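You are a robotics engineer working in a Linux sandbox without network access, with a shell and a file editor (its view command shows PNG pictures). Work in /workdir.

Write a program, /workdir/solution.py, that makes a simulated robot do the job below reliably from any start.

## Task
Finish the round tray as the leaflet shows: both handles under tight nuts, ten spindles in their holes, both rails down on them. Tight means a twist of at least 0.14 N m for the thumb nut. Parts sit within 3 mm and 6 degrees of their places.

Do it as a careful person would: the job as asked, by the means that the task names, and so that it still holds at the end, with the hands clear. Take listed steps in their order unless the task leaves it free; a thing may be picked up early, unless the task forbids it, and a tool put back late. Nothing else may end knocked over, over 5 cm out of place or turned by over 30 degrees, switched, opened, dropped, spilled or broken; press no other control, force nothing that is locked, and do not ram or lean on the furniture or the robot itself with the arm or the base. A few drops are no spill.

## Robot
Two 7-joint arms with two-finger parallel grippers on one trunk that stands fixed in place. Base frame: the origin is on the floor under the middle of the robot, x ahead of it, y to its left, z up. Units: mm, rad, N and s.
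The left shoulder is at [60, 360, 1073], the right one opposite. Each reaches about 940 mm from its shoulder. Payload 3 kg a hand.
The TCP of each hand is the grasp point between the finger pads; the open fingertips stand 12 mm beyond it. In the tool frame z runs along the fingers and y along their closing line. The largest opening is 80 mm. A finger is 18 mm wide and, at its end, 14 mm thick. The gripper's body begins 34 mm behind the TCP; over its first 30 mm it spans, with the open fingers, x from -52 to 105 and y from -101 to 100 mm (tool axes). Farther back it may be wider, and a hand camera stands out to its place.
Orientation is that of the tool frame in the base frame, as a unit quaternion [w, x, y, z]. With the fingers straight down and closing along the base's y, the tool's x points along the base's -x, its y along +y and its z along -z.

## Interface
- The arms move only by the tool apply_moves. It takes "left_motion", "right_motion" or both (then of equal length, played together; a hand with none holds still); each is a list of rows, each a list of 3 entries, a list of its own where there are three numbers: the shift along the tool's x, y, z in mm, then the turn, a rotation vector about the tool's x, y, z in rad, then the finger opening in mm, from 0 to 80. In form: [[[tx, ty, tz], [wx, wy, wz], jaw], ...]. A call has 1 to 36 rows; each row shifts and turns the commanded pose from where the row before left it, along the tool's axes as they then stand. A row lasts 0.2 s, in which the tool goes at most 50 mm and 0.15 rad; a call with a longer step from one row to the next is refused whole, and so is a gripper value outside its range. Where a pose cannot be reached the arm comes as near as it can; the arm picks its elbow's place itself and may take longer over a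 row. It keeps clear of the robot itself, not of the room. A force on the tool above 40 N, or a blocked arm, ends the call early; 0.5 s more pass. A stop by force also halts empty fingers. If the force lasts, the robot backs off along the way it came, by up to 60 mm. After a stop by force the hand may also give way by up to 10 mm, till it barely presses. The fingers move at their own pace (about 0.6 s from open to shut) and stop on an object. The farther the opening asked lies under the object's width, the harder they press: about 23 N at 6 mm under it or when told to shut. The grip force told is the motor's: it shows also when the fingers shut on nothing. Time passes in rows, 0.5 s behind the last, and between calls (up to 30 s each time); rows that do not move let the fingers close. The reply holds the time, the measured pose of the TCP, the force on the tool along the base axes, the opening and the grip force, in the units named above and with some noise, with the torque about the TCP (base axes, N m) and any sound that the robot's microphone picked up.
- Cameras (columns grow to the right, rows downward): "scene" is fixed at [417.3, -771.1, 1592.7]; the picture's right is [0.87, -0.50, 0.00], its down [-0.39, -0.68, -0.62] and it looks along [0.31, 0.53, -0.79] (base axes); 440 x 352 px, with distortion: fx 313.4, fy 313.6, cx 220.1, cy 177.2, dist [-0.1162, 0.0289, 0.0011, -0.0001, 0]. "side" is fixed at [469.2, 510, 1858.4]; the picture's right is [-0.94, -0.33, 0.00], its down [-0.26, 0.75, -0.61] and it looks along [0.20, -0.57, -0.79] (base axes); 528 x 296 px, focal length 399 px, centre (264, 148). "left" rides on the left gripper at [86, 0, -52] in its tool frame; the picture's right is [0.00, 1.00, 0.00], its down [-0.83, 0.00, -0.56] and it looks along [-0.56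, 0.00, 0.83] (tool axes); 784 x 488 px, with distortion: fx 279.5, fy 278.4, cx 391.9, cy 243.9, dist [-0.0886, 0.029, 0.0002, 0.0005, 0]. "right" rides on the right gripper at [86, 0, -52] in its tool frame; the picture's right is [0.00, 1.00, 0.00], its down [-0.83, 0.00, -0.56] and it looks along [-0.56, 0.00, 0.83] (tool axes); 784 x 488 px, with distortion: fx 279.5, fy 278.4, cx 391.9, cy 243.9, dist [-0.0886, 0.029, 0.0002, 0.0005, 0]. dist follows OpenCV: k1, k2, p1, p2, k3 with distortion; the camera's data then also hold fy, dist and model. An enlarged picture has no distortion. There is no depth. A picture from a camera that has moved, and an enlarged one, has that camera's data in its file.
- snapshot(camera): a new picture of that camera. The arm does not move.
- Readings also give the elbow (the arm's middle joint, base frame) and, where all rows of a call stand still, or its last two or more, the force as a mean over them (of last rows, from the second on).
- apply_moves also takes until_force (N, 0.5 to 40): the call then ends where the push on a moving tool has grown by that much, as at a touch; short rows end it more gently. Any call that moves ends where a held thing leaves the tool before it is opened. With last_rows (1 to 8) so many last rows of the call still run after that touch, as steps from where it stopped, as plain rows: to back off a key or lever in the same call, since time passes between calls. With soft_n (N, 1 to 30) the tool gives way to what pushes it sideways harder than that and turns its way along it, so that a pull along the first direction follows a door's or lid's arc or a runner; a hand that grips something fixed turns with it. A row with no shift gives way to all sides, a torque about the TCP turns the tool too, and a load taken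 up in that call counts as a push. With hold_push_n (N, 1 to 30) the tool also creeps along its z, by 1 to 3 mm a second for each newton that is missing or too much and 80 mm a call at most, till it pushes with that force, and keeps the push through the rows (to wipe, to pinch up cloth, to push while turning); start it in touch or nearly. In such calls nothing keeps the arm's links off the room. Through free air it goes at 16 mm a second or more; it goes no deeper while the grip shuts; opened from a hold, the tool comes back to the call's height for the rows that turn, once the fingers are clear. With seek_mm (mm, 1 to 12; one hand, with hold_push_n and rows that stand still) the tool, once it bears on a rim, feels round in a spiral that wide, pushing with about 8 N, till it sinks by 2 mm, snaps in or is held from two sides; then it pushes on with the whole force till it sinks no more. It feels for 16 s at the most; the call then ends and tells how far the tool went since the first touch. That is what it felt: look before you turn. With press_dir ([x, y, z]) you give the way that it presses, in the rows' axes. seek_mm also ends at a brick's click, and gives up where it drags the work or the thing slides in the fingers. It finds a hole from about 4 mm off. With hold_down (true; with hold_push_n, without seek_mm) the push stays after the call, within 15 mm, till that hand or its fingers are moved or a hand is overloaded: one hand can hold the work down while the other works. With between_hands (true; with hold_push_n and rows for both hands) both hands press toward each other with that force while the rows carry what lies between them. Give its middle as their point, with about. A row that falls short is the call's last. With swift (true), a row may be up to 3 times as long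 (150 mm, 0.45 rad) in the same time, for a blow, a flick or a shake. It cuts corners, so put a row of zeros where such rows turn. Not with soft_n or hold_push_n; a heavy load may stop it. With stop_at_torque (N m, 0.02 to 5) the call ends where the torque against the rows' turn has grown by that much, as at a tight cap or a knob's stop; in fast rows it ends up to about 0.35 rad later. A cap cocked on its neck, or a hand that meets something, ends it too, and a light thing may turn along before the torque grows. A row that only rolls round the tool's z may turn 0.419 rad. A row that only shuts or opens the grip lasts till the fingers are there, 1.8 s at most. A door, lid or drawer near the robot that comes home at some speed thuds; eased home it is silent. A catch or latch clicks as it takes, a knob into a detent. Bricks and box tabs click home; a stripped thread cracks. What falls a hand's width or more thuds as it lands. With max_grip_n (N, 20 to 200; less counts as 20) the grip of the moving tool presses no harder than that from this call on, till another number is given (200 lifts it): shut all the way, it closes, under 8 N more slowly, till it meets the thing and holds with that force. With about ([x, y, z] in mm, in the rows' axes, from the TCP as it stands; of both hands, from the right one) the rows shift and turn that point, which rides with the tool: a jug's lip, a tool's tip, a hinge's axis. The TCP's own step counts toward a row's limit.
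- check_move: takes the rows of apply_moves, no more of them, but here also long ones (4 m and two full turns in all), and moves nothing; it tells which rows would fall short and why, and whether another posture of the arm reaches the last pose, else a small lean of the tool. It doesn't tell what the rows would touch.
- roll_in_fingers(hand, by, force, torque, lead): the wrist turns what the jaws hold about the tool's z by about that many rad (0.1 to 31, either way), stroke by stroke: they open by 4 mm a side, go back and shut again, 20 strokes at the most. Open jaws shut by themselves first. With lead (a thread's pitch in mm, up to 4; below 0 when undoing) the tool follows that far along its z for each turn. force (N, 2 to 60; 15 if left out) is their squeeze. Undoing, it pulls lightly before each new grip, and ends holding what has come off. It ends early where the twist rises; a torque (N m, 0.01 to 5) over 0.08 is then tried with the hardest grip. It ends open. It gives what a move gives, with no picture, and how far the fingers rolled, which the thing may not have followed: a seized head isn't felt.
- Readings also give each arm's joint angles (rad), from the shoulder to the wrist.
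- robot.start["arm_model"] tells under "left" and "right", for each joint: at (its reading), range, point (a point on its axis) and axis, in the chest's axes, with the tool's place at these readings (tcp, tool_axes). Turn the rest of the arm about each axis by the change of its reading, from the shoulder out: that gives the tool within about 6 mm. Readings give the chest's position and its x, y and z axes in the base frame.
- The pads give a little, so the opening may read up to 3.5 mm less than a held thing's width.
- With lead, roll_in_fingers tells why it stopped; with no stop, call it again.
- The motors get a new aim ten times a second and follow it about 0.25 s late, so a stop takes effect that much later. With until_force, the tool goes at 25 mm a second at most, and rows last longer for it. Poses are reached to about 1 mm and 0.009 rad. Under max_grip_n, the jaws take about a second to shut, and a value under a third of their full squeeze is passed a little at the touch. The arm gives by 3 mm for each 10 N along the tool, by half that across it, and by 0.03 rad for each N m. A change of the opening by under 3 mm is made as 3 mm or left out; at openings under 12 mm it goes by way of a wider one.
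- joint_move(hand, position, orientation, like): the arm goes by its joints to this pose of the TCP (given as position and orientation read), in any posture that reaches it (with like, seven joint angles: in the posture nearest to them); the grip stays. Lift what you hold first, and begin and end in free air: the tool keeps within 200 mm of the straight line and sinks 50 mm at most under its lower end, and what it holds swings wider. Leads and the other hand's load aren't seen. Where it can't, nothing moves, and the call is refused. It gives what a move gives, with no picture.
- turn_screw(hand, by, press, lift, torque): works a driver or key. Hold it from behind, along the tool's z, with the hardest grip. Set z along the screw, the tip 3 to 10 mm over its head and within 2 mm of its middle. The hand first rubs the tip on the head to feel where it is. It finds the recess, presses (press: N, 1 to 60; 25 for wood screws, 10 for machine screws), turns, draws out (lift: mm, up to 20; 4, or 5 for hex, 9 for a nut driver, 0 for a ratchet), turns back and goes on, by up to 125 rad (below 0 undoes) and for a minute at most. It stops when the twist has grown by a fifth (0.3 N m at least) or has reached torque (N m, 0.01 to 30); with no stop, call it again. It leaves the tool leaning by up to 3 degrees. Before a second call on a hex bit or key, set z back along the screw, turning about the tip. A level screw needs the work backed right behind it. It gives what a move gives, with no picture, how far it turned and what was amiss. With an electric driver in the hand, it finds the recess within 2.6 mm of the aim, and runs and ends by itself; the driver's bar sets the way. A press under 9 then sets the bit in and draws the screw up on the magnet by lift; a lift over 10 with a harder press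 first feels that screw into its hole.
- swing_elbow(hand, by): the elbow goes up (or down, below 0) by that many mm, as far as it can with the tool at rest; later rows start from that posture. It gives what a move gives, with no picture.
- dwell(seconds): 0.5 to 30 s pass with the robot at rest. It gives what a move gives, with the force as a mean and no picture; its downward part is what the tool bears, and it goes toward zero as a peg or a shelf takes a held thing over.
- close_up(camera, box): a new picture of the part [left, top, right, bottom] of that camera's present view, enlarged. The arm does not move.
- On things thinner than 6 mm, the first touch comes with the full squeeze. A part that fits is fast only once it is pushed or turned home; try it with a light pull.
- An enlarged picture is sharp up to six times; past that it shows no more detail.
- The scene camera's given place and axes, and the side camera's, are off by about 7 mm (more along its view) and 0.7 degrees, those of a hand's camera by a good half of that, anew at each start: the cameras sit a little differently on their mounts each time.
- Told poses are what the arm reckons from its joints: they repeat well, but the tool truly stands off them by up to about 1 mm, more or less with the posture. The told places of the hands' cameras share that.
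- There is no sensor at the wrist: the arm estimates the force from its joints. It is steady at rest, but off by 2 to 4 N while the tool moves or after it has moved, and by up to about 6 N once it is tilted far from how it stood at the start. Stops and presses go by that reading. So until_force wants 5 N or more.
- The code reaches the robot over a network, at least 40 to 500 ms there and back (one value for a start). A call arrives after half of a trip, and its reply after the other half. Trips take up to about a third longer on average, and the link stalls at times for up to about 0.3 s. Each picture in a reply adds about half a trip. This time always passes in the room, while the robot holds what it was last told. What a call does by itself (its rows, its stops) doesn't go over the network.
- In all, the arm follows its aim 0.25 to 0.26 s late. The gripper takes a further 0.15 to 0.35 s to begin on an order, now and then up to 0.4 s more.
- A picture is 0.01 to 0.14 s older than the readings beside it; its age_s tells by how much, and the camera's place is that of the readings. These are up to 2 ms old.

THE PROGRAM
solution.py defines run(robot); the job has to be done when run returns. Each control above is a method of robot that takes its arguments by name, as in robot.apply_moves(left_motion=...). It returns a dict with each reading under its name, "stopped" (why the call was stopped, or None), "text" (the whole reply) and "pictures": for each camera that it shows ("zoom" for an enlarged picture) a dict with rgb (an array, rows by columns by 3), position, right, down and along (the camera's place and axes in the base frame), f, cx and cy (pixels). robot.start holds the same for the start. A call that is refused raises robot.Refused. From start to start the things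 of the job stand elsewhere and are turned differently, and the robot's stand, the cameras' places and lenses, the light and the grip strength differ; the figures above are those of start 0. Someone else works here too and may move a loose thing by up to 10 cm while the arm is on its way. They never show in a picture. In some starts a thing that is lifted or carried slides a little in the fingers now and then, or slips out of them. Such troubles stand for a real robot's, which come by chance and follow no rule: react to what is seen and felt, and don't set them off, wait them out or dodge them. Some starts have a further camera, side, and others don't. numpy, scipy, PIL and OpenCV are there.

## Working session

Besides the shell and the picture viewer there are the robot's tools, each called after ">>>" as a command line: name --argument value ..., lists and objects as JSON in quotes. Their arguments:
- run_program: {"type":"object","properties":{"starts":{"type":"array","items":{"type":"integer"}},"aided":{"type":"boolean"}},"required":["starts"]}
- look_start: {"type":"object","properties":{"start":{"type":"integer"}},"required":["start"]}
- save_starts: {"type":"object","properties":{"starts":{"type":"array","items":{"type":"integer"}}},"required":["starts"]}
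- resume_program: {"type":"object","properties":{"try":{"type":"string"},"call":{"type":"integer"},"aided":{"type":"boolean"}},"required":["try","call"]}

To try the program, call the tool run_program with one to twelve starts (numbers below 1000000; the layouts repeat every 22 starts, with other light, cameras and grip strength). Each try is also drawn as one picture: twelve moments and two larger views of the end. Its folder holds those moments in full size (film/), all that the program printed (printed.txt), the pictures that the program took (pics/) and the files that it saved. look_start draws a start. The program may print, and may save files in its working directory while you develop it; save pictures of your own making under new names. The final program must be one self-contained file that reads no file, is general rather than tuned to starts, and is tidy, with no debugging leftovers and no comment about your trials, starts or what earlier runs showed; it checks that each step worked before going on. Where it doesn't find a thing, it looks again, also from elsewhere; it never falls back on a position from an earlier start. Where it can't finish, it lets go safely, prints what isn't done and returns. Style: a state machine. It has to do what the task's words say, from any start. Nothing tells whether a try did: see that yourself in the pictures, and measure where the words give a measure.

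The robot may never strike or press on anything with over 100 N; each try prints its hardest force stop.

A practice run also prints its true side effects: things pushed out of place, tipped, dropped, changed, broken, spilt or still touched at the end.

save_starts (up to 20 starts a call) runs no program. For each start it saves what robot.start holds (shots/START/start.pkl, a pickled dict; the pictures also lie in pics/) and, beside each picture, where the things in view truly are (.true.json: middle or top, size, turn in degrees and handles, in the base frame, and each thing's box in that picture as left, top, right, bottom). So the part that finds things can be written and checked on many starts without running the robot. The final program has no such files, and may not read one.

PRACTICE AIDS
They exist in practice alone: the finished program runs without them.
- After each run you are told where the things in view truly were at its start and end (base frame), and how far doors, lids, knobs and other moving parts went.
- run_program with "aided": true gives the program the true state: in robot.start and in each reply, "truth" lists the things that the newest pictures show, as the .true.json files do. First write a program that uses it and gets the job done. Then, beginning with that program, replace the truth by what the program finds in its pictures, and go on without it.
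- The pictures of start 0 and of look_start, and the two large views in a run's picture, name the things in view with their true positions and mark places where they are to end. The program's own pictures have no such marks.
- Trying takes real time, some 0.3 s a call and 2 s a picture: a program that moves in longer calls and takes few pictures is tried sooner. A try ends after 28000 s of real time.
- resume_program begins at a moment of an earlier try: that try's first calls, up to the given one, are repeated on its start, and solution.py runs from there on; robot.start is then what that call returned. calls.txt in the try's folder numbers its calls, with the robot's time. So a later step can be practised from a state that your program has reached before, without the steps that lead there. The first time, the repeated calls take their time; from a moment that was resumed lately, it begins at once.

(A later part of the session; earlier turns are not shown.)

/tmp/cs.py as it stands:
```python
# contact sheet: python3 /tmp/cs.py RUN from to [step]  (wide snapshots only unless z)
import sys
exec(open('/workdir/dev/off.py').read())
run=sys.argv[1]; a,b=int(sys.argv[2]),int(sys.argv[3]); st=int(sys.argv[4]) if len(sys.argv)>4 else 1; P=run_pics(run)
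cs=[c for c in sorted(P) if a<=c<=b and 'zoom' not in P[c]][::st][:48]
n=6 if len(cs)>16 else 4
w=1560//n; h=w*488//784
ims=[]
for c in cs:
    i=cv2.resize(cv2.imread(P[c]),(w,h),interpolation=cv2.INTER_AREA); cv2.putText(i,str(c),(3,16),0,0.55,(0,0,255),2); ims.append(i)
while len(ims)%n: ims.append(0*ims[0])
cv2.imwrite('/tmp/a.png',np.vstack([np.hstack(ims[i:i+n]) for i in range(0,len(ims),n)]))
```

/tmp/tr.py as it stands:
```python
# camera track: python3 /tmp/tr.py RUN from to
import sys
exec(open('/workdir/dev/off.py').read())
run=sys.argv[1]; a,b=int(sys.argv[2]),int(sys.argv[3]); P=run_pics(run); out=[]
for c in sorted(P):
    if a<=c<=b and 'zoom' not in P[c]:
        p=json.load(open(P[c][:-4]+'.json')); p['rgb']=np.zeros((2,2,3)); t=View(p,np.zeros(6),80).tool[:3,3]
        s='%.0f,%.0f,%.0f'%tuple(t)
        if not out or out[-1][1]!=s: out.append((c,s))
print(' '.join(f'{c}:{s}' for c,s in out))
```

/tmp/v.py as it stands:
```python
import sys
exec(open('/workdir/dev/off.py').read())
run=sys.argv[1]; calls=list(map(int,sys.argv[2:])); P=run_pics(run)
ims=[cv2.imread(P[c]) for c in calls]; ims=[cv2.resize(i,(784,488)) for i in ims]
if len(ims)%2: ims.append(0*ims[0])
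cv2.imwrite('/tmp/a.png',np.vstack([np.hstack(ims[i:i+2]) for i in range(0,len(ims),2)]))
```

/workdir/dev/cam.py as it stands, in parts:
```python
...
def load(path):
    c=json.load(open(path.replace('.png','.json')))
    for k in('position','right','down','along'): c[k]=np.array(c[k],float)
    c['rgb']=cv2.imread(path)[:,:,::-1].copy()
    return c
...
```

View /tmp/b.png

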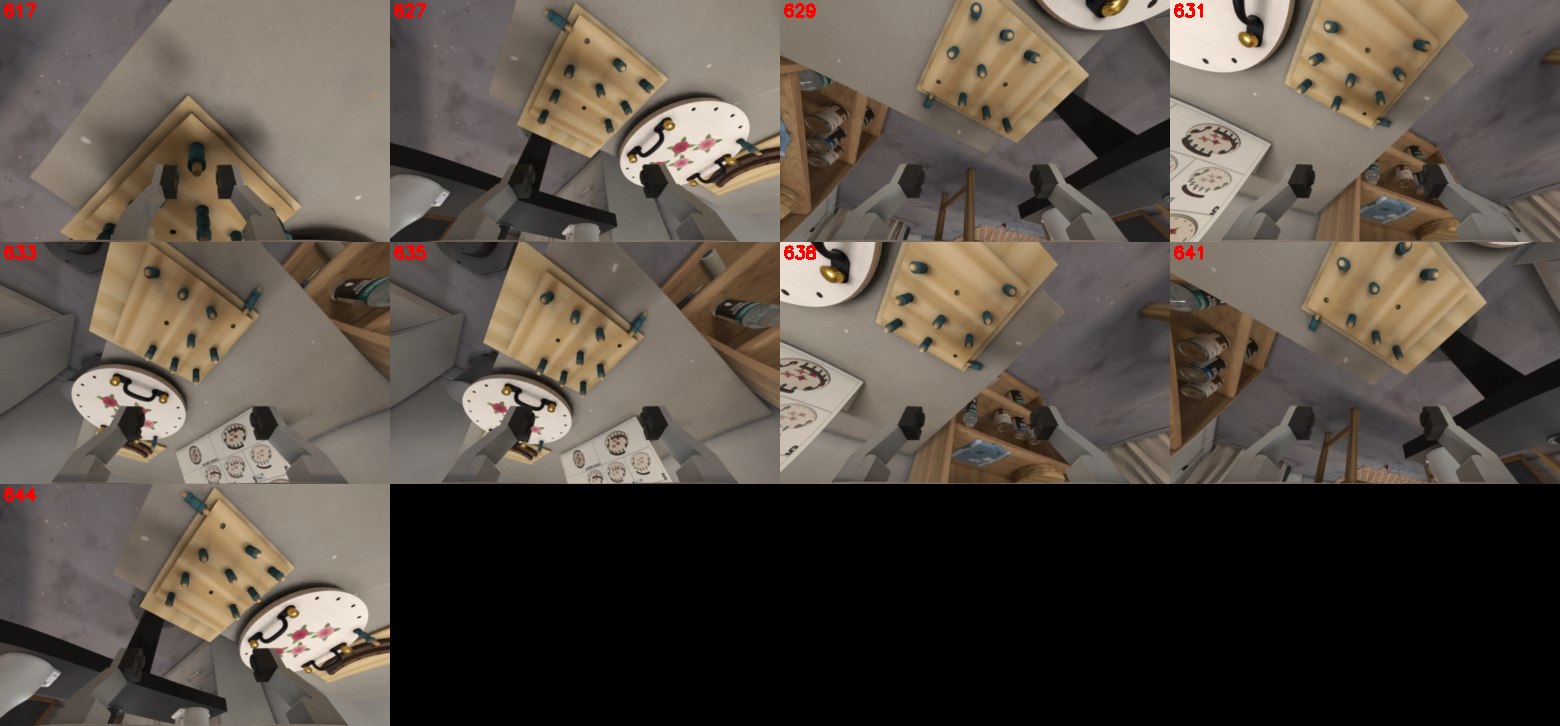

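```bash
cd /workdir; ls -lt dev/tmp /tmp/x*.py 2>/dev/null | head -40; for f in $(ls /tmp/x*.py dev/tmp/x*.py 2>/dev/null); do echo "--- $f"; head -c 700 $f; echo; done | head -150
```

```text
-rw-r--r-- 1 agent agent 1609 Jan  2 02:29 /tmp/x14.py
-rw-r--r-- 1 agent agent 1190 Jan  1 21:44 /tmp/x13.py
-rw-r--r-- 1 agent agent  209 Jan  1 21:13 /tmp/x12.py
-rw-r--r-- 1 agent agent 1546 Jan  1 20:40 /tmp/x11.py
-rw-r--r-- 1 agent agent  489 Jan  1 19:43 /tmp/x10.py
-rw-r--r-- 1 agent agent 3205 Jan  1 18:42 /tmp/x9.py
-rw-r--r-- 1 agent agent 3007 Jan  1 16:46 /tmp/x8.py
-rw-r--r-- 1 agent agent 2544 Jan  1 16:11 /tmp/x7.py
-rw-r--r-- 1 agent agent 2392 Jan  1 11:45 /tmp/x6.py
-rw-r--r-- 1 agent agent 3915 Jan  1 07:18 /tmp/x5.py
-rw-r--r-- 1 agent agent 4666 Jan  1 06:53 /tmp/x4.py
-rw-r--r-- 1 agent agent 2080 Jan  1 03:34 /tmp/x3.py
-rw-r--r-- 1 agent agent 1553 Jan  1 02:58 /tmp/x2.py
-rw-r--r-- 1 agent agent  457 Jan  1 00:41 /tmp/x1.py

dev/tmp:
total 44
-rw-r--r-- 1 agent agent  984 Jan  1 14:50 p8.py
-rw-r--r-- 1 agent agent 1277 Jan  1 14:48 p7.py
-rw-r--r-- 1 agent agent  921 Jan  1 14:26 c1.py
-rw-r--r-- 1 agent agent 1196 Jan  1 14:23 n1.py
-rw-r--r-- 1 agent agent 1198 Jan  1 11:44 p6.py
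-rw-r--r-- 1 agent agent 1214 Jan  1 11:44 p3.py
-rw-r--r-- 1 agent agent  474 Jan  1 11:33 p5.py
-rw-r--r-- 1 agent agent 1491 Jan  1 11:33 p4.py
-rw-r--r-- 1 agent agent 1218 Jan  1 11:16 p2.py
-rw-r--r-- 1 agent agent 1117 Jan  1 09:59 f2.py
-rw-r--r-- 1 agent agent 2916 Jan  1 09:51 f1.py
--- /tmp/x1.py
def run(robot):
    r = Spy(robot); arm = Arm(r, 'right'); arm.jaw = 0
    def pic(n):
        p = r.close_up(camera='right', box=[272,230,512,380])['pictures']['zoom']; cv2.imwrite(f'x{n}.png', np.asarray(p['rgb'])[:, :, ::-1])
    pic(0)
    arm.set_jaw(28); pic(1)
    arm.move(raised(arm.aim, 8), step=4); pic(2)
    arm.move(raised(arm.aim, 12), step=5); pic(3)
    arm.move(raised(arm.aim, 25), step=15, rest=3); pic(4)
    r.dwell(seconds=3); pic(5)

--- /tmp/x10.py
_review = Job.review
def review(self, views):
    _review(self, views)
    for s in self.seats[:12]: s.done = True
    say('REVIEW', [int(s.filled) for s in self.seats[12:]])
Job.review = review
_missing = Job.missing
def missing(self, kind):
    return _missing(self, kind) if kind in (SPINDLE, RAIL) or self.seat is None else 0
Job.missing = missing
def HOOK(job, state):
    if state is State.INSPECT and all(s.done for s in job.seats) or job.searches > 2: return None
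    return state

--- /tmp/x11.py
PH = dict(drops={}, flipped=set(), rng=np.random.default_rng(int(time.time() * 1000) % 1000003), skip=0)
_place = Job.place
def place(self):
    arm, rng, name = self.arm, PH['rng'], self.seat.name
    if self.part.kind is not NUT or name in PH['flipped'] or PH['drops'].get(name, 0) >= 3: return _place(self)
    PH['drops'][name] = PH['drops'].get(name, 0) + 1; self.seat.tries = 0
    mv, calls = arm.move, []
    arm.move = lambda *goals, **k: (calls.append(goals), True)[1]
    self.travel(self.seat_pose()); del arm.move
    up, path = calls[0][0], calls[-1]; f = rng.uniform(-0.2, 1.0); jaw = self.plan.grip.jaw + 10
    if len(calls) > 1: mv(up, step=18)
    k = int(f * len(path))
    if k >
--- /tmp/x12.py
def HOOK(job, state):
    if state is State.RUN_DOWN:
        job.seat.done = True
        return State.CHOOSE
    if state is State.CHOOSE and all(s.done for s in job.seats[:6]): return None
    return state

--- /tmp/x13.py
PH = dict(todo=None, rng=np.random.default_rng(int(time.time() * 1000) % 1000003))
_place = Job.place
def place(self):
    arm, rng, name = self.arm, PH['rng'], self.seat.name
    if PH['todo'] is None: PH['todo'] = list(rng.choice([s.name for s in self.seats if s.kind is SPINDLE], 4, replace=False))
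    if name not in PH['todo'] or abs(self.part.at[2] - self.table - HOLDER - 17) > 4: return _place(self)
    PH['todo'].remove(name); self.seat.tries = 0
    mv, calls = arm.move, []
    arm.move = lambda *goals, **k: (calls.append(goals), True)[1]
    self.travel(self.seat_pose()); del arm.move
    up, path = calls[0][0], calls[-1]; f = rng.uniform(-0.7, 1.0); jaw = self.plan.grip.jaw + 10
   
--- /tmp/x14.py
rng = np.random.default_rng(int(time.time() * 1000) % 1000003); LOG = []
_missing = Job.missing
Job.missing = lambda self, kind: _missing(self, kind) if self.seat is None else 0
def HOOK(job, state):
    if state is State.CHOOSE and not job.seats[2].done:
        for s in job.seats[2:6] + [job.seats[11], job.seats[17]]: s.done = True
    if state is State.SEARCH and job.seat is not None and job.seat.kind is SPINDLE and len(job.racked()) < 9 and job.leads:
        job.leads = [p for p in job.leads if norm((p - job.tray[:3, 3])[:2]) > 100]
    if state is State.CHECK and job.seat.kind is SPINDLE:
        arm = job.arm; base = arm.tool.copy(); last = {}; rd = arm.read; res = []
        def read
--- /tmp/x2.py
TOTAL = [0]; rng = np.random.default_rng(int(abs(time.time()*1000)) % 100000); _out = open('cyc.txt', 'w')
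def HOOK(job, state):
    if state is State.CHOOSE and not job.seats[0].done:
        for s in job.seats[:12]: s.done = True
    if state is State.CHECK:
        arm = job.arm; r = job.robot; base = arm.tool.copy(); last = {}
        rd = arm.read
        def read(reply, aim=None): last['t'] = reply['text']; last['f'] = np.array(reply['right_ft_force']); rd(reply, aim)
        arm.read = read; ok = True
        for n in range(40):
            if TOTAL[0] >= 110: return None
            TOTAL[0] += 1
            arm.move(base, rest=1, jaw=28); arm.set_jaw(0); g = arm.tool.copy()
        
--- /tmp/x3.py
TOTAL = [0]; rng = np.random.default_rng(int(abs(time.time()*1000)) % 100000); _out = open('cyc.txt', 'w')
def press(job, way, g):
    arm = job.arm; zs = []
    for _ in range(4):
        before = arm.tool[2, 3]
        if way == 0: ok = arm.move(raised(arm.aim, -1.2), step=0.4, rest=1, until_force=5) and before - arm.tool[2, 3] > 0.4
        else: ok = arm.move(raised(arm.aim, -3.6), step=0.4, until_force=5)
        zs.append(round(arm.tool[2, 3] - g, 1))
        if not ok: break
    return zs, bool(arm.stopped)
_ins = Job.insert
def _insert(self):
    ok = _ins(self)
    if ok: print('first', *press(self, 1, self.seat_pose()[2, 3]), file=_out, flush=True)
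    return ok
Job.insert = _inser
--- /tmp/x4.py
_out = open('cyc.txt', 'w'); PH = dict(p=0); DROPS = []
def out(*a): print(*a, file=_out, flush=True)
def probe(job, rng):
    arm = job.arm; res = []
    arm.move(tool_at((650, -270, 950), 1.5), rest=2)
    spots = [(610, -270, 800), (630, -360, 800), (630, -180, 800), (820, -270, 800), (650, 0, 745), (760, -580, 745), (600, -80, 740), (740, -270, 790), (780, -60, 745), (600, -450, 740)]
    for n in range(70):
        at = np.array(spots[rng.integers(len(spots))], float); yaw = bearing(at) + rng.uniform(-2.0, 3.7); m = rng.choice([-1.5, -1.2, -1.0, -0.6, 0.6, 0.9])
        goal = tool_at(at, yaw) @ nudge([0, 0, 0, 0, m, 0]); y2, lean = yaw_and_lean(goal)
        a = np.hstack([arm.aim[:3, 
--- /tmp/x5.py
_out = open('cyc.txt', 'w'); PH = dict(p=0); DROPS = []
def out(*a): print(*a, file=_out, flush=True)
def cycles(job, rng):
    arm = job.arm; last = {}; rd = arm.read
    def read(reply, aim=None): last['t'] = last.get('t', '') + ('H' if 'heard' in reply['text'] else ''); last['f'] = np.array(reply['right_ft_force']); rd(reply, aim)
    arm.read = read; job.seat.filled = False
    def state():
        v = [job.look()]; t0 = job.tray; there = job.follow_tray(v); sh, T = job.refit(v, RAIL, job.tray @ job.seat.place, (1, 1, 2, .04, .04, .01))
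        return there and sh > .7 and norm((T - job.tray @ job.seat.place)[:3, 3]) < 2.2 and norm((t0 - job.tray)[:2, 3]) < 1.5, T
    good, T = state(); 
--- /tmp/x6.py
PH = dict(rng=None, todo=None, skip=set())
def truth_line(job):
    out = []
    for t in _n['truth'] or []:
        if t['name'] in ('bow handle', 'curved rail', 'spindle', 'thumb nut') and 'centre' in t:
            c = np.array(t['centre'])
            if all(norm(c - p.kind.middle(p.pose)) > 5 for p in job.loose + job.seated()): out.append('%s%s%s' % (t['name'].split()[-1][0], c.round(), np.round(t.get('size', 0))))
    return ' '.join(out)
_place = Job.place
def place(self):
    if self.seat.name not in PH['todo']: return _place(self)
    PH['todo'].remove(self.seat.name)
    rng = PH['rng']; arm = self.arm; mv = arm.move; calls = []
    arm.move = lambda *goals, **k: (calls.append(goal
--- /tmp/x7.py
REC = []
def cycles(job):
    arm = job.arm; last = {}; rd = arm.read; rng = np.random.default_rng(int(abs(job.mount[0]) * 1e6) + 7)
    def read(reply, aim=None): last.update(h='heard' in reply['text'], f=np.array(reply['right_ft_force']), t=np.array(reply['right_ft_torque']), want=aim); rd(reply, aim)
    arm.read = read; job.seat.filled = False
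    def note(): return dict(tool=arm.tool.copy(), w=arm.width, stop=arm.stopped, **last)
```

```bash
cd /workdir; cat /tmp/x5.py | sed -n 1,50p; echo ------; cat /tmp/x7.py; echo -----; cat /tmp/x8.py; ls runs/*/cyc.txt | tr '\n' ' '
```

```text
_out = open('cyc.txt', 'w'); PH = dict(p=0); DROPS = []
def out(*a): print(*a, file=_out, flush=True)
def cycles(job, rng):
    arm = job.arm; last = {}; rd = arm.read
    def read(reply, aim=None): last['t'] = last.get('t', '') + ('H' if 'heard' in reply['text'] else ''); last['f'] = np.array(reply['right_ft_force']); rd(reply, aim)
    arm.read = read; job.seat.filled = False
    def state():
        v = [job.look()]; t0 = job.tray; there = job.follow_tray(v); sh, T = job.refit(v, RAIL, job.tray @ job.seat.place, (1, 1, 2, .04, .04, .01))
        return there and sh > .7 and norm((T - job.tray @ job.seat.place)[:3, 3]) < 2.2 and norm((t0 - job.tray)[:2, 3]) < 1.5, T
    good, T = state(); out('first', good)
    for n in range(26 if good else 0):
        goal = flat(*T[:3, 3], heading(T)) @ job.twist @ job.grip; last['t'] = ''
        arm.move(goal, step=1, rest=2, jaw=26); arm.set_jaw(0, max_grip_n=20); job.hold = inv(job.grip)
        if not job.holding() or arm.stopped or last['t']: out('REGRIP', arm.stopped, last['t']); break
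        gap = rng.choice([0.5, 1.2, 3.0])
        arm.move(raised(goal, 22), step=3, rest=2, max_grip_n=200)
        v = job.look_at_hold()
        if not (job.follow_hold(v, RAIL.held) and job.follow_tray(v, 2.0)): out('UNSEEN', last['t']); break
        z0 = job.seat_pose()[2, 3]
        ok = arm.move(job.seat_pose(14), step=4, rest=2) and arm.move(job.seat_pose(max(2, gap)), step=1.2, until_force=5); z1 = arm.tool[2, 3] - z0
        if ok: arm.move(job.seat_pose(gap), step=0.6, rest=1, until_force=5)
        job.follow_hold(job.look_at_hold(), RAIL.held); z2 = (arm.tool - job.seat_pose())[2, 3]; c = last['t']
        if z2 > gap + 1.5 and job.holding(): out('CAUGHT %.1f' % z2); arm.move(raised(arm.tool, 8), step=2); job.insert(); z2 = (arm.tool - job.seat_pose())[2, 3]; gap = 0.9
        job.let_go(); good, T = state()
        out('G', gap, '%.1f %.1f' % (z1, z2), repr((c, last['t'])), 'ok' if good else 'BAD')
        if not good: break
    del arm.read; job.hold = None; arm.move(raised(arm.tool, 40), step=5, jaw=32, max_grip_n=200); job.seat.filled = True
_place = Job.place
def place(self):
    if self.seat.name.startswith(('near sp', 'near rail')): return _place(self)
    rng = PH['rng']; arm = self.arm; mv = arm.move; calls = []
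    arm.move = lambda goal, **k: (calls.append((goal, k)), True)[1]
    self.travel(self.seat_pose()); del arm.move
    up, over = calls[0][0], calls[-1][0]; f = rng.uniform(-0.4, 1.1); jaw = self.part.kind.jaw + 10
    if f < 0: mv(raised(arm.aim, (up - arm.aim)[2, 3] * (1 + 1.5 * f)), step=18); at = arm.tool[:3, 3]; arm.set_jaw(jaw)
    else:
        mv(up, step=18); a, b = (np.hstack([T[:3, 3], *yaw_and_lean(T)]) for T in (arm.aim, over)); p = a + min(f, 1) * 0.7 * (b - a)
        mv(tool_at(p[:3], p[3], p[4:])); at = arm.tool[:3, 3]; mv(over, jaw=jaw, rest=2)
    self.hold = None; c0 = _n['calls']; self.look_round(at)
    DROPS.append((self.seat.name, f, at, c0, _n['truth'])); pickle.dump(DROPS, open('drops.pkl', 'wb'))
    self.seat.done = True
    return State.CHOOSE
Job.place = place
Job.tray_shift = lambda self: None
def HOOK(job, state):
    if state is State.CHOOSE and PH['p'] == 0:
        PH['p'] = 1; PH['rng'] = np.random.default_rng(int(abs(job.mount[0]) * 1e6))
        job.seats = [job.seats[k] for k in (12, 13, 14, 15, 16, 17, 0, 1, 11, 6, 7, 8, 9, 10, 2, 3, 4, 5)]
        for s in job.seats[6:]:
            if s.place[0, 3] > 0: s.place[0, 3] -= 70
------
REC = []
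def cycles(job):
    arm = job.arm; last = {}; rd = arm.read; rng = np.random.default_rng(int(abs(job.mount[0]) * 1e6) + 7)
    def read(reply, aim=None): last.update(h='heard' in reply['text'], f=np.array(reply['right_ft_force']), t=np.array(reply['right_ft_torque']), want=aim); rd(reply, aim)
    arm.read = read; job.seat.filled = False
    def note(): return dict(tool=arm.tool.copy(), w=arm.width, stop=arm.stopped, **last)
    def state():
        v = [job.look()]; job.seat.filled = True; there = job.follow_tray(v); job.seat.filled = False
        sh, T = job.refit(v, RAIL, job.tray @ job.seat.place, (1, 1, 2, .04, .04, .01))
        return sh > .68 and norm((T - job.tray @ job.seat.place)[:3, 3]) < 2.6, T, sh
    good, T, sh = state(); say('FIRST', good, sh)
    later = [(-1.6, -0.4)] * 30 + [(0.3, 1.1)] * 30
    spans = [(-0.4, 0.3)] * 36 + (later if rng.random() < 0.5 else later[::-1])
    for n, span in enumerate(spans if good else []):
        base = job.tray @ job.seat.place @ job.plan.grip.tool; r = dict(n=n, base=base, tray=job.tray, grip=job.plan.grip.tool); REC.append(r)
        arm.move(base, step=1, rest=2, jaw=26); r['a'] = note()
        arm.set_jaw(0); r['g'] = note(); g = arm.tool.copy()
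        bad = 'regrip' if not job.holding() or arm.stopped or last['h'] or r['a']['h'] or r['a']['stop'] else ''
        if not bad:
            h = r['h'] = rng.uniform(*span); side = nudge([rng.normal(0, .25), rng.normal(0, .35), 0, 0, 0, rng.normal(0, .003)]); o = offset(base, g)
            at = base @ nudge(o * (1, 0, 1, 1, 1, 0)) @ side
            arm.move(raised(at, 2.2), step=1.2, rest=1); r['u'] = note()
            arm.move(raised(at, h), step=0.6, rest=2); r['d'] = note()
            bad = 'held' if not job.holding() or arm.stopped or last['h'] or r['u']['h'] or abs(arm.width - r['g']['w']) > 0.25 else ''
        if not bad:
            if h < -0.4: arm.move(arm.tool, rest=1); r['x'] = note()
            arm.set_jaw(26); r['o'] = note()
            bad = 'open' if last['h'] or arm.stopped else ''
        if not bad and n % 6 == 5:
            good, T, sh = state(); r['T'] = T; bad = '' if good else 'seen'
        r['bad'] = bad; pickle.dump(REC, open('rec.pkl', 'wb'))
        if bad: say('BAD', n, bad); job.look(); break
def HOOK(job, state):
    if state is State.CHOOSE and not job.seats[0].done:
        for s in job.seats[:12]: s.done = True
    if state is State.CHECK and job.seat.kind is RAIL: cycles(job); return None
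    if _n['calls'] > 330: return None
    return state
-----
REC = []; rng = np.random.default_rng(int(time.time() * 1000) % 1000003)
def tiny(job):
    r = job.robot; out = []; job.travel(job.seat_pose())
    def go(z, n=1, rest=2, **k):
        rep = r.apply_moves(right_motion=[[[0, 0, z], [0, 0, 0], 0.0]] * n + [[[0, 0, 0], [0, 0, 0], 0.0]] * rest, **k); job.arm.read(rep)
        out.append((z, n, rest, k, job.arm.tool.copy(), np.array(rep['right_ft_force']), np.array(rep['right_ft_torque'])))
    for z, n, rest in [(0.1, 1, 2), (0.2, 1, 2), (0.4, 1, 2), (0.1, 3, 2), (0.2, 1, 0)]:
        go(-6, 1, 2); go(1.0, 3, 2)
        for _ in range(12): go(z, n, rest)
    pickle.dump(out, open('tiny.pkl', 'wb'))
def cycles(job):
    arm = job.arm; last = {}; rd = arm.read
    def read(reply, aim=None): last.update(h='heard' in reply['text'], f=np.array(reply['right_ft_force']), t=np.array(reply['right_ft_torque']), want=aim); rd(reply, aim)
    arm.read = read; job.seat.filled = False
    def note(): return dict(tool=arm.tool.copy(), w=arm.width, stop=arm.stopped, **last)
    def state():
        v = [job.look()]; job.seat.filled = True; there = job.follow_tray(v); job.seat.filled = False
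        sh, T = job.refit(v, RAIL, job.tray @ job.seat.place, (1, 1, 2, .04, .04, .01))
        return sh > .68 and norm((T - job.tray @ job.seat.place)[:3, 3]) < 2.6, T, sh
    good, T, sh = state(); say('FIRST', good, sh); rel = arm.tool.copy(); base = job.tray @ job.seat.place @ job.plan.grip.tool; w0 = None
    for n in range(NMAX if good else 0):
        r = dict(n=n, base=base); REC.append(r); goal = base.copy(); goal[:2, 3] = base[:2, 3] + np.clip((rel - base)[:2, 3], -.5, .5)
        for k in range(6):
            arm.move(goal, step=1, rest=2, jaw=26)
            if abs(offset(goal, arm.tool)[1]) < 0.25 and abs(offset(goal, arm.tool)[5]) < .005: break
        r['a'] = note(); arm.set_jaw(0); r['g'] = note(); g = arm.tool.copy(); w0 = w0 or arm.width
        bad = 'regrip' if not job.holding() or arm.stopped or last['h'] or r['a']['h'] or r['a']['stop'] else ''
        if not bad:
            h = r['h'] = rng.uniform(*SPAN); at = base @ nudge(offset(base, g) * (1, 0, 1, 1, 1, 0))
            arm.move(raised(at, h), step=0.8, rest=2); r['d'] = note()
            bad = 'held' if not job.holding() or arm.stopped or last['h'] else ''
        if not bad:
            rel = arm.tool.copy(); arm.set_jaw(26); r['o'] = note()
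            bad = 'open' if last['h'] or arm.stopped else ''
        if not bad and (n % 8 == 7 or abs((arm.tool - rel)[2, 3]) > .25):
            good, T, sh = state(); r['T'] = T; bad = '' if good else 'seen'
        r['bad'] = bad; pickle.dump(REC, open('rec.pkl', 'wb'))
        if bad: say('BAD', n, bad); job.look(); break
SPAN, NMAX, TINY = (0.7, 3.0), 80, [True]
def HOOK(job, state):
    if state is State.PLACE and TINY.pop() if TINY else False: tiny(job)
    if state is State.CHECK and job.seat.kind is RAIL: cycles(job); return None
    if state not in (State.PLACE, State.CHECK): return None
    return state
runs/035_start29/cyc.txt runs/035_start31/cyc.txt runs/035_start32/cyc.txt runs/035_start33/cyc.txt runs/035_start35/cyc.txt runs/035_start36/cyc.txt runs/036_start29/cyc.txt runs/036_start31/cyc.txt runs/036_start33/cyc.txt runs/036_start36/cyc.txt runs/038_start29/cyc.txt runs/038_start30/cyc.txt runs/038_start31/cyc.txt runs/038_start32/cyc.txt runs/038_start33/cyc.txt runs/038_start34/cyc.txt runs/038_start37/cyc.txt runs/038_start38/cyc.txt runs/038_start42/cyc.txt runs/038_start44/cyc.txt runs/039_start29/cyc.txt runs/039_start30/cyc.txt runs/039_start31/cyc.txt runs/039_start32/cyc.txt runs/039_start33/cyc.txt runs/039_start34/cyc.txt runs/039_start37/cyc.txt runs/039_start42/cyc.txt runs/040_start29/cyc.txt runs/040_start30/cyc.txt runs/040_start31/cyc.txt runs/040_start32/cyc.txt runs/040_start33/cyc.txt runs/040_start34/cyc.txt runs/040_start37/cyc.txt runs/040_start42/cyc.txt 
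```

```bash
cd /workdir; python3 - <<'E'
import json
for s in (67,68,69,70,71,73,75,76):
    d=json.load(open(f'/workdir/shots/{s}/pics/000_side.true.json'))
    print(s,[(t['name'],t['centre'],t['size'],t['yaw']) for t in d['things'] if not any(k in t['name'] for k in ('nut','spindle','rail','handle')) or 'holder' in t['name']])
E
python3 /tmp/tr.py 053_start74 835 1500; cat runs/053_start74/printed.txt
```

```text
67 [('rose tray board', [765.0, -265.0, 747.0], [320.0, 320.0, 54.0], -90.0)]
68 [('rose tray board', [752.0, -269.0, 747.0], [320.0, 320.0, 54.0], -91.0)]
69 [('rose tray board', [772.0, -266.0, 747.0], [320.0, 320.0, 54.0], -93.0)]
70 [('rose tray board', [757.0, -264.0, 747.0], [320.0, 320.0, 54.0], -95.0)]
71 [('rose tray board', [767.0, -246.0, 747.0], [320.0, 320.0, 54.0], -91.0)]
73 [('rose tray board', [762.0, -270.0, 747.0], [320.0, 320.0, 54.0], -92.0)]
75 [('rose tray board', [747.0, -255.0, 747.0], [320.0, 320.0, 54.0], -91.0)]
76 [('rose tray board', [768.0, -259.0, 747.0], [320.0, 320.0, 54.0], -87.0)]
835:615,-271,838 837:616,-271,832 841:616,-271,810 846:616,-271,855 849:759,-278,949 853:759,-278,950 857:759,-279,949 861:759,-278,950 863:759,-279,949 867:758,-279,949 869:759,-279,949 873:591,-268,949 876:590,-267,949 879:590,-268,949 882:591,-268,950 885:560,-329,949 888:560,-330,949 894:560,-329,950 897:648,-300,867 899:648,-299,805 913:777,-588,949 919:778,-588,949 921:759,-279,949 929:543,-333,867 931:543,-333,767 945:759,-280,949 947:759,-279,949 949:759,-280,950 951:759,-280,949 953:758,-280,949 956:759,-280,950 959:759,-280,949 967:591,-271,950 971:592,-271,949 975:591,-270,949 978:590,-270,949 981:591,-271,949 984:590,-271,949 987:577,-269,869 989:578,-269,795 998:590,-270,951 1000:591,-270,950 1004:591,-271,950 1006:759,-279,949 1008:759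,-280,949 1010:759,-279,950 1012:759,-279,949 1014:593,-298,949 1017:592,-298,950 1020:593,-299,949 1023:593,-298,950 1026:830,-340,949 1032:830,-339,950 1035:829,-339,949 1038:761,-290,950 1044:761,-290,949 1047:761,-290,950 1051:581,-301,869 1053:581,-301,797 1058:592,-299,950 1060:593,-299,949 1064:593,-299,950 1066:592,-299,950 1069:592,-298,951 1072:593,-298,950 1075:593,-299,950 1078:579,-301,874 1082:593,-299,950 1086:592,-299,950 1088:593,-299,950 1093:592,-298,950 1099:593,-299,950 1102:581,-301,870 1104:580,-300,798 1109:592,-300,950 1111:593,-299,950 1117:593,-299,951 1120:593,-298,950 1123:592,-299,950 1126:593,-299,951 1129:577,-301,868 1131:577,-302,795 1134:593,-299,951 1136:592,-299,951 1138:592,-298,951 1140:593,-299,951 1145:592,-298,950 1148:593,-299,950 1151:592,-299,950 1155:588,-300,868 1157:588,-300,795 1160:593,-299,950 1166:592,-299,950 1168:593,-298,950 1171:592,-298,950 1174:592,-299,950 1177:592,-298,949 1180:577,-301,868 1182:577,-301,796 1185:593,-298,950 1187:593,-299,950 1189:593,-298,950 1191:593,-299,950 1196:592,-299,950 1199:593,-298,951 1202:593,-299,950
Not done: near spindle 3, near spindle 4, near rail.
```

```bash
cd /workdir; python3 /tmp/cs.py 053_start74 841 1055 4; cp /tmp/a.png /tmp/b.png; python3 /tmp/v.py 053_start74 846 851 897 899 929 931
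```

```text
(no output)
```

View /tmp/a.png

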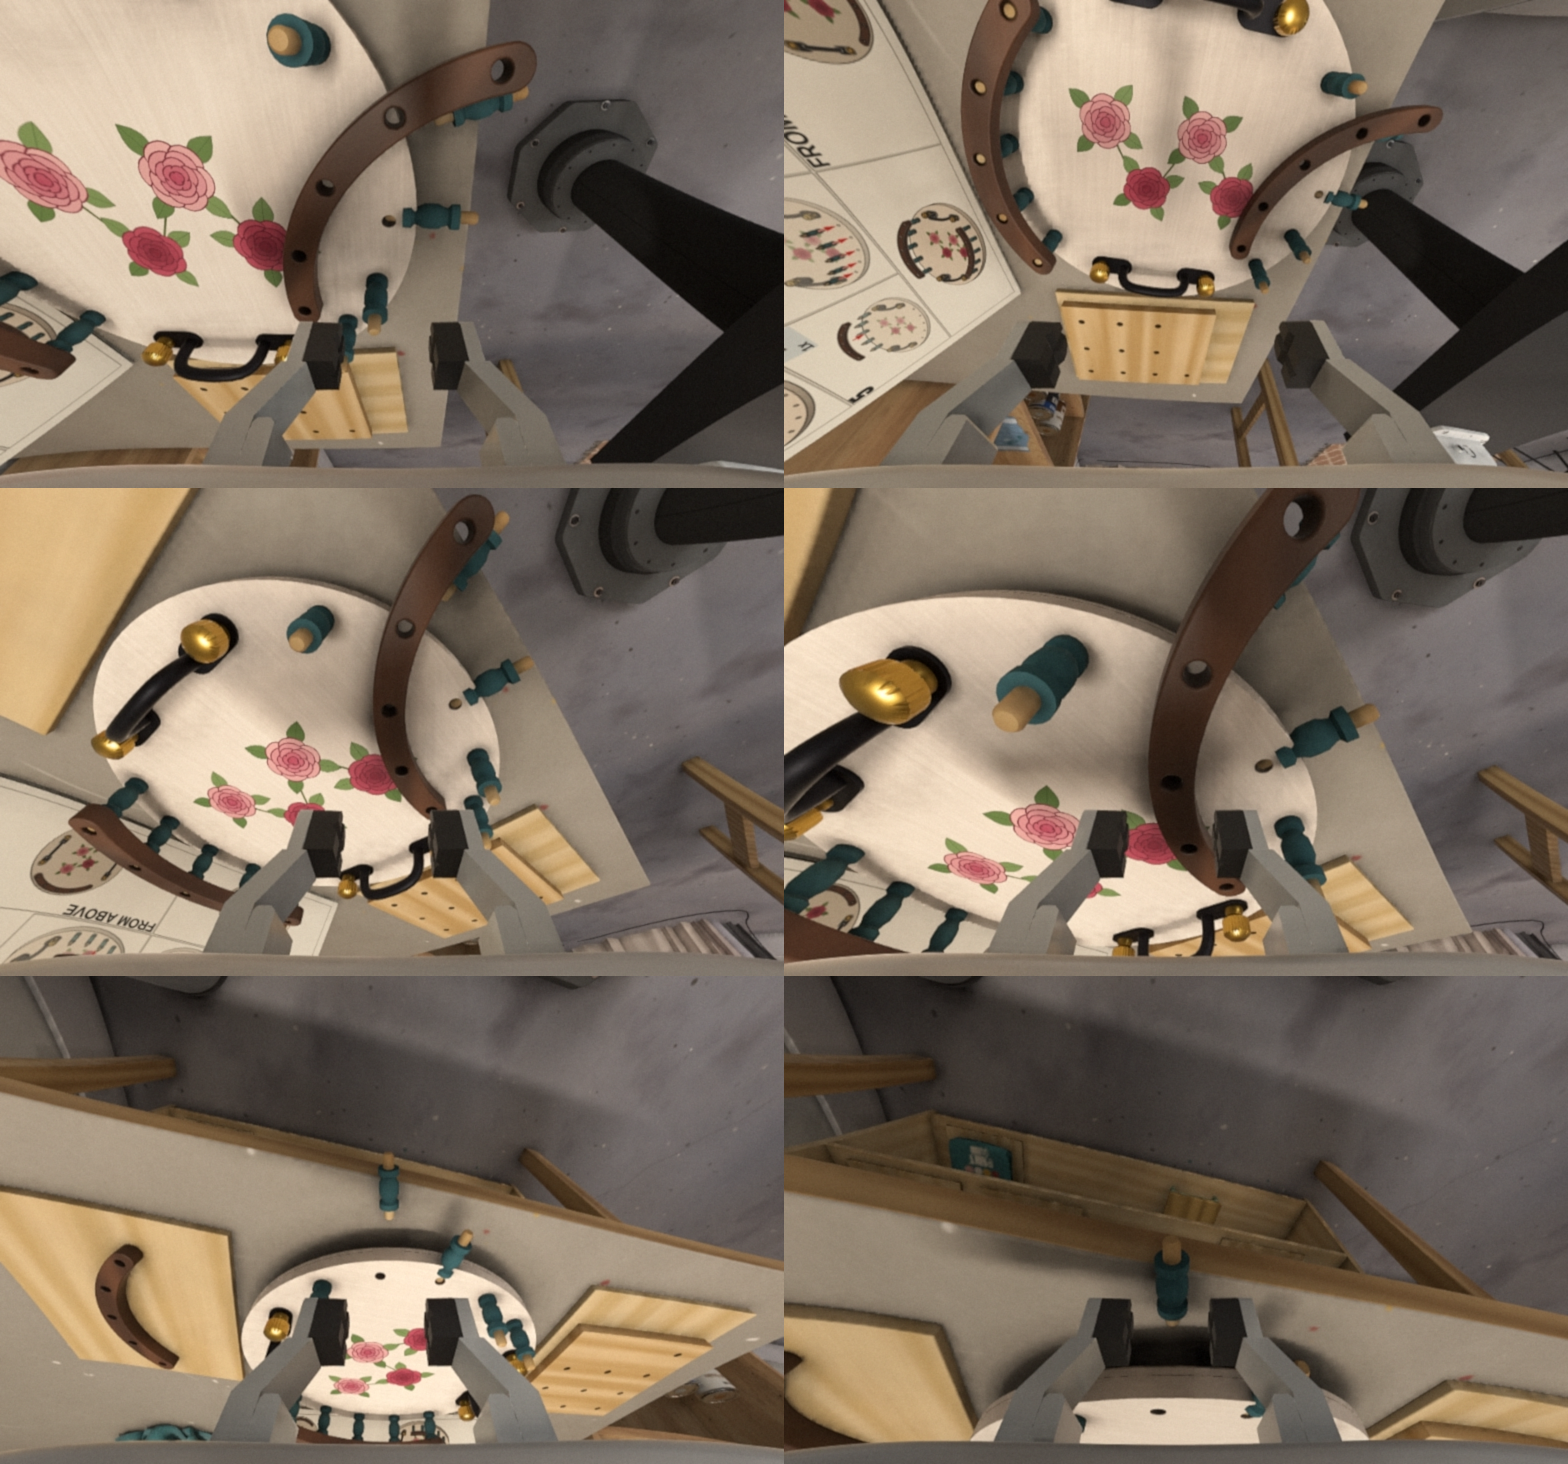

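```bash
cd /workdir; python3 /tmp/v.py 053_start74 945 974 989 1004 1053 1104; grep -n -E "^(93[0-9]|94[0-5]|98[6-9]|99[0-8]) " runs/053_start74/calls.txt | cut -d: -f2 | tr '\n' ';'
```

```text
930 2119.8 s apply_moves;931 2120.2 s snapshot;932 2121.9 s apply_moves;933 2124.5 s apply_moves;934 2126.2 s apply_moves;935 2128.2 s apply_moves;936 2130.2 s apply_moves;937 2133.1 s apply_moves;938 2136.8 s apply_moves;939 2141.2 s apply_moves;940 2142.6 s apply_moves;941 2144.4 s apply_moves;942 2146.4 s apply_moves;943 2148.1 s apply_moves;944 2152.1 s apply_moves;945 2152.6 s snapshot;986 2254.1 s apply_moves;987 2254.5 s snapshot;988 2259.2 s apply_moves;989 2259.6 s snapshot;990 2261.2 s apply_moves;991 2263.8 s apply_moves;992 2265.2 s apply_moves;993 2266.5 s apply_moves;994 2268.3 s apply_moves;995 2270.0 s apply_moves;996 2272.2 s apply_moves;997 2275.8 s apply_moves;998 2276.2 s snapshot;Traceback (most recent call last):
  File "/tmp/v.py", line 4, in <module>
    ims=[cv2.imread(P[c]) for c in calls]; ims=[cv2.resize(i,(784,488)) for i in ims]
                    ~^^^
KeyError: 974
```

View /tmp/a.png

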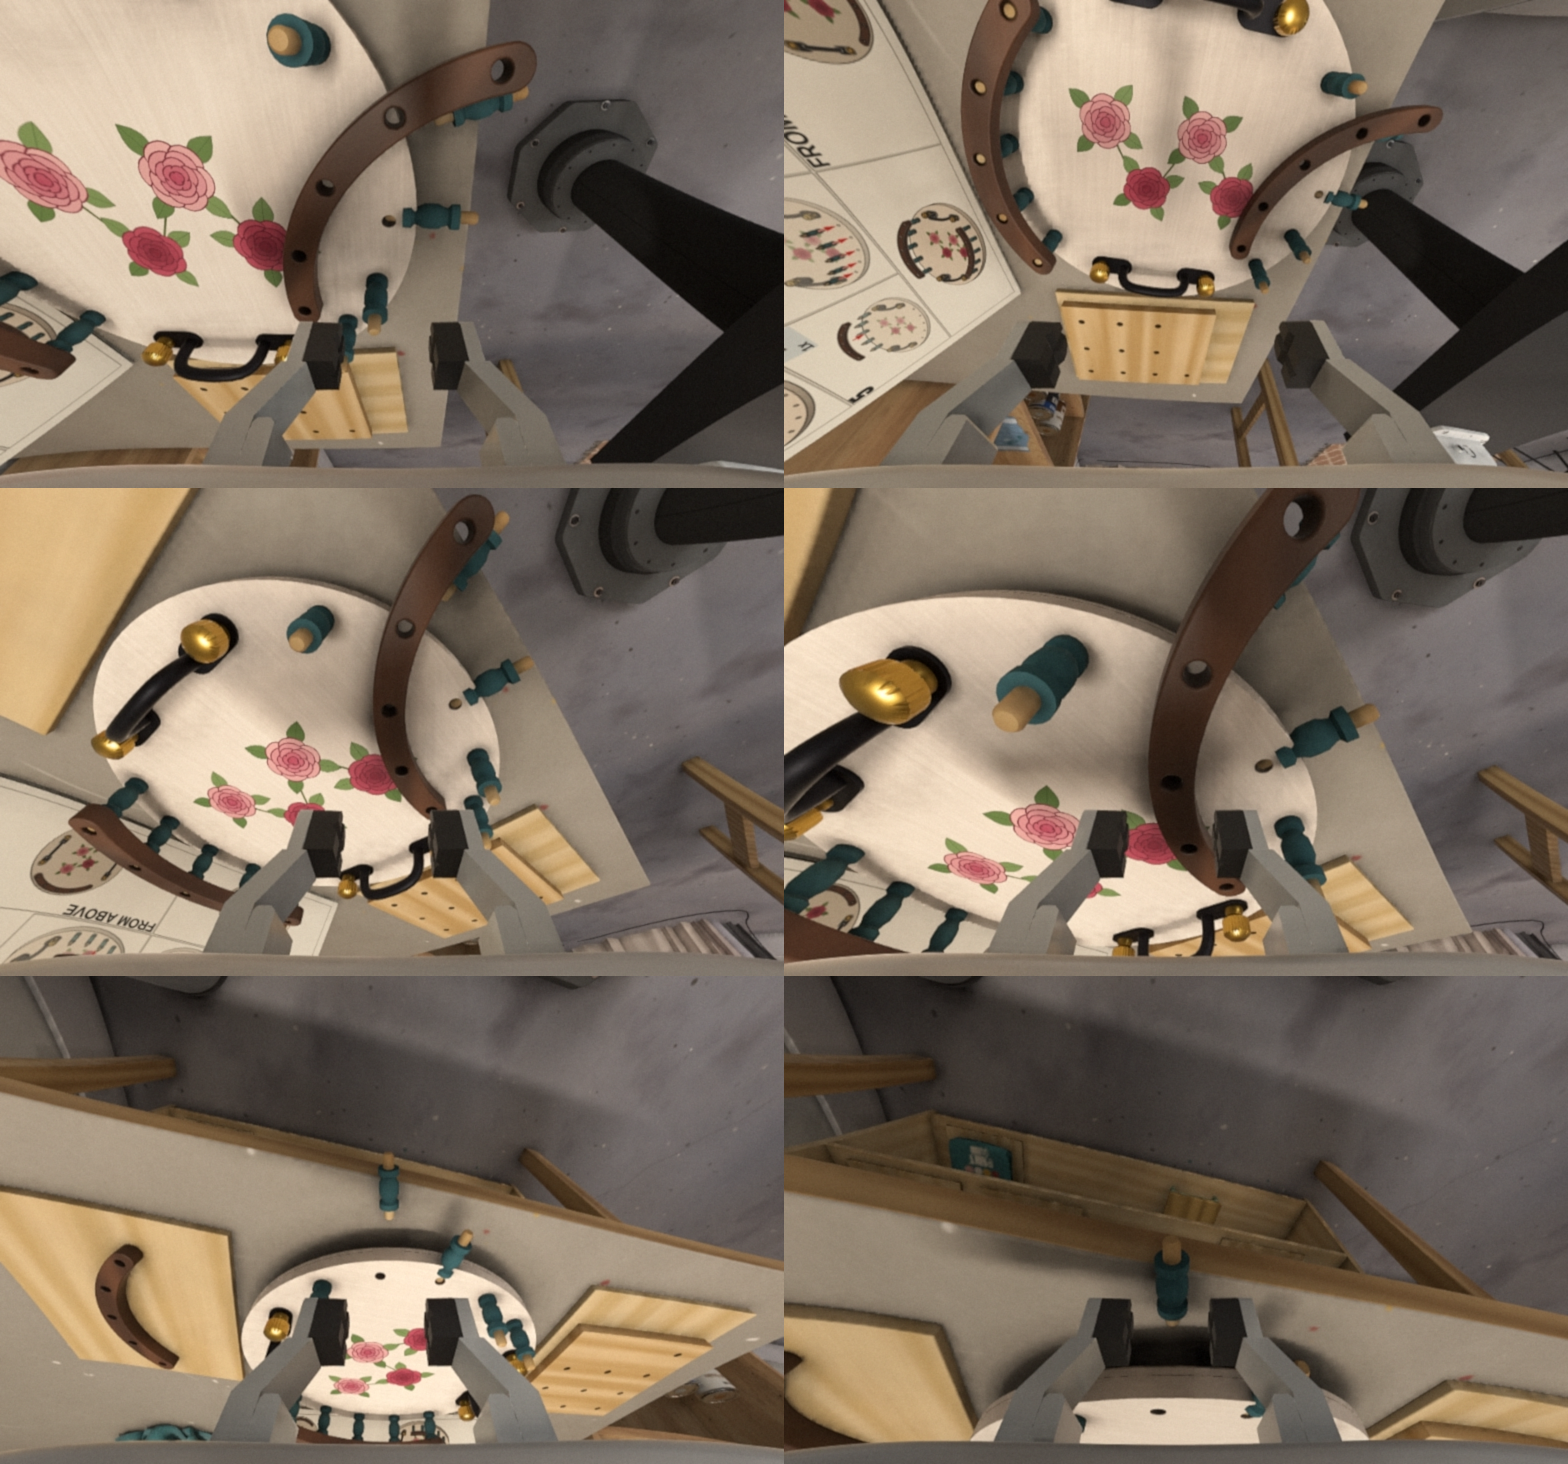

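```bash
cd /workdir; python3 /tmp/v.py 053_start74 976 989 1004 1053 1104 1182
```

```text
(no output)
```

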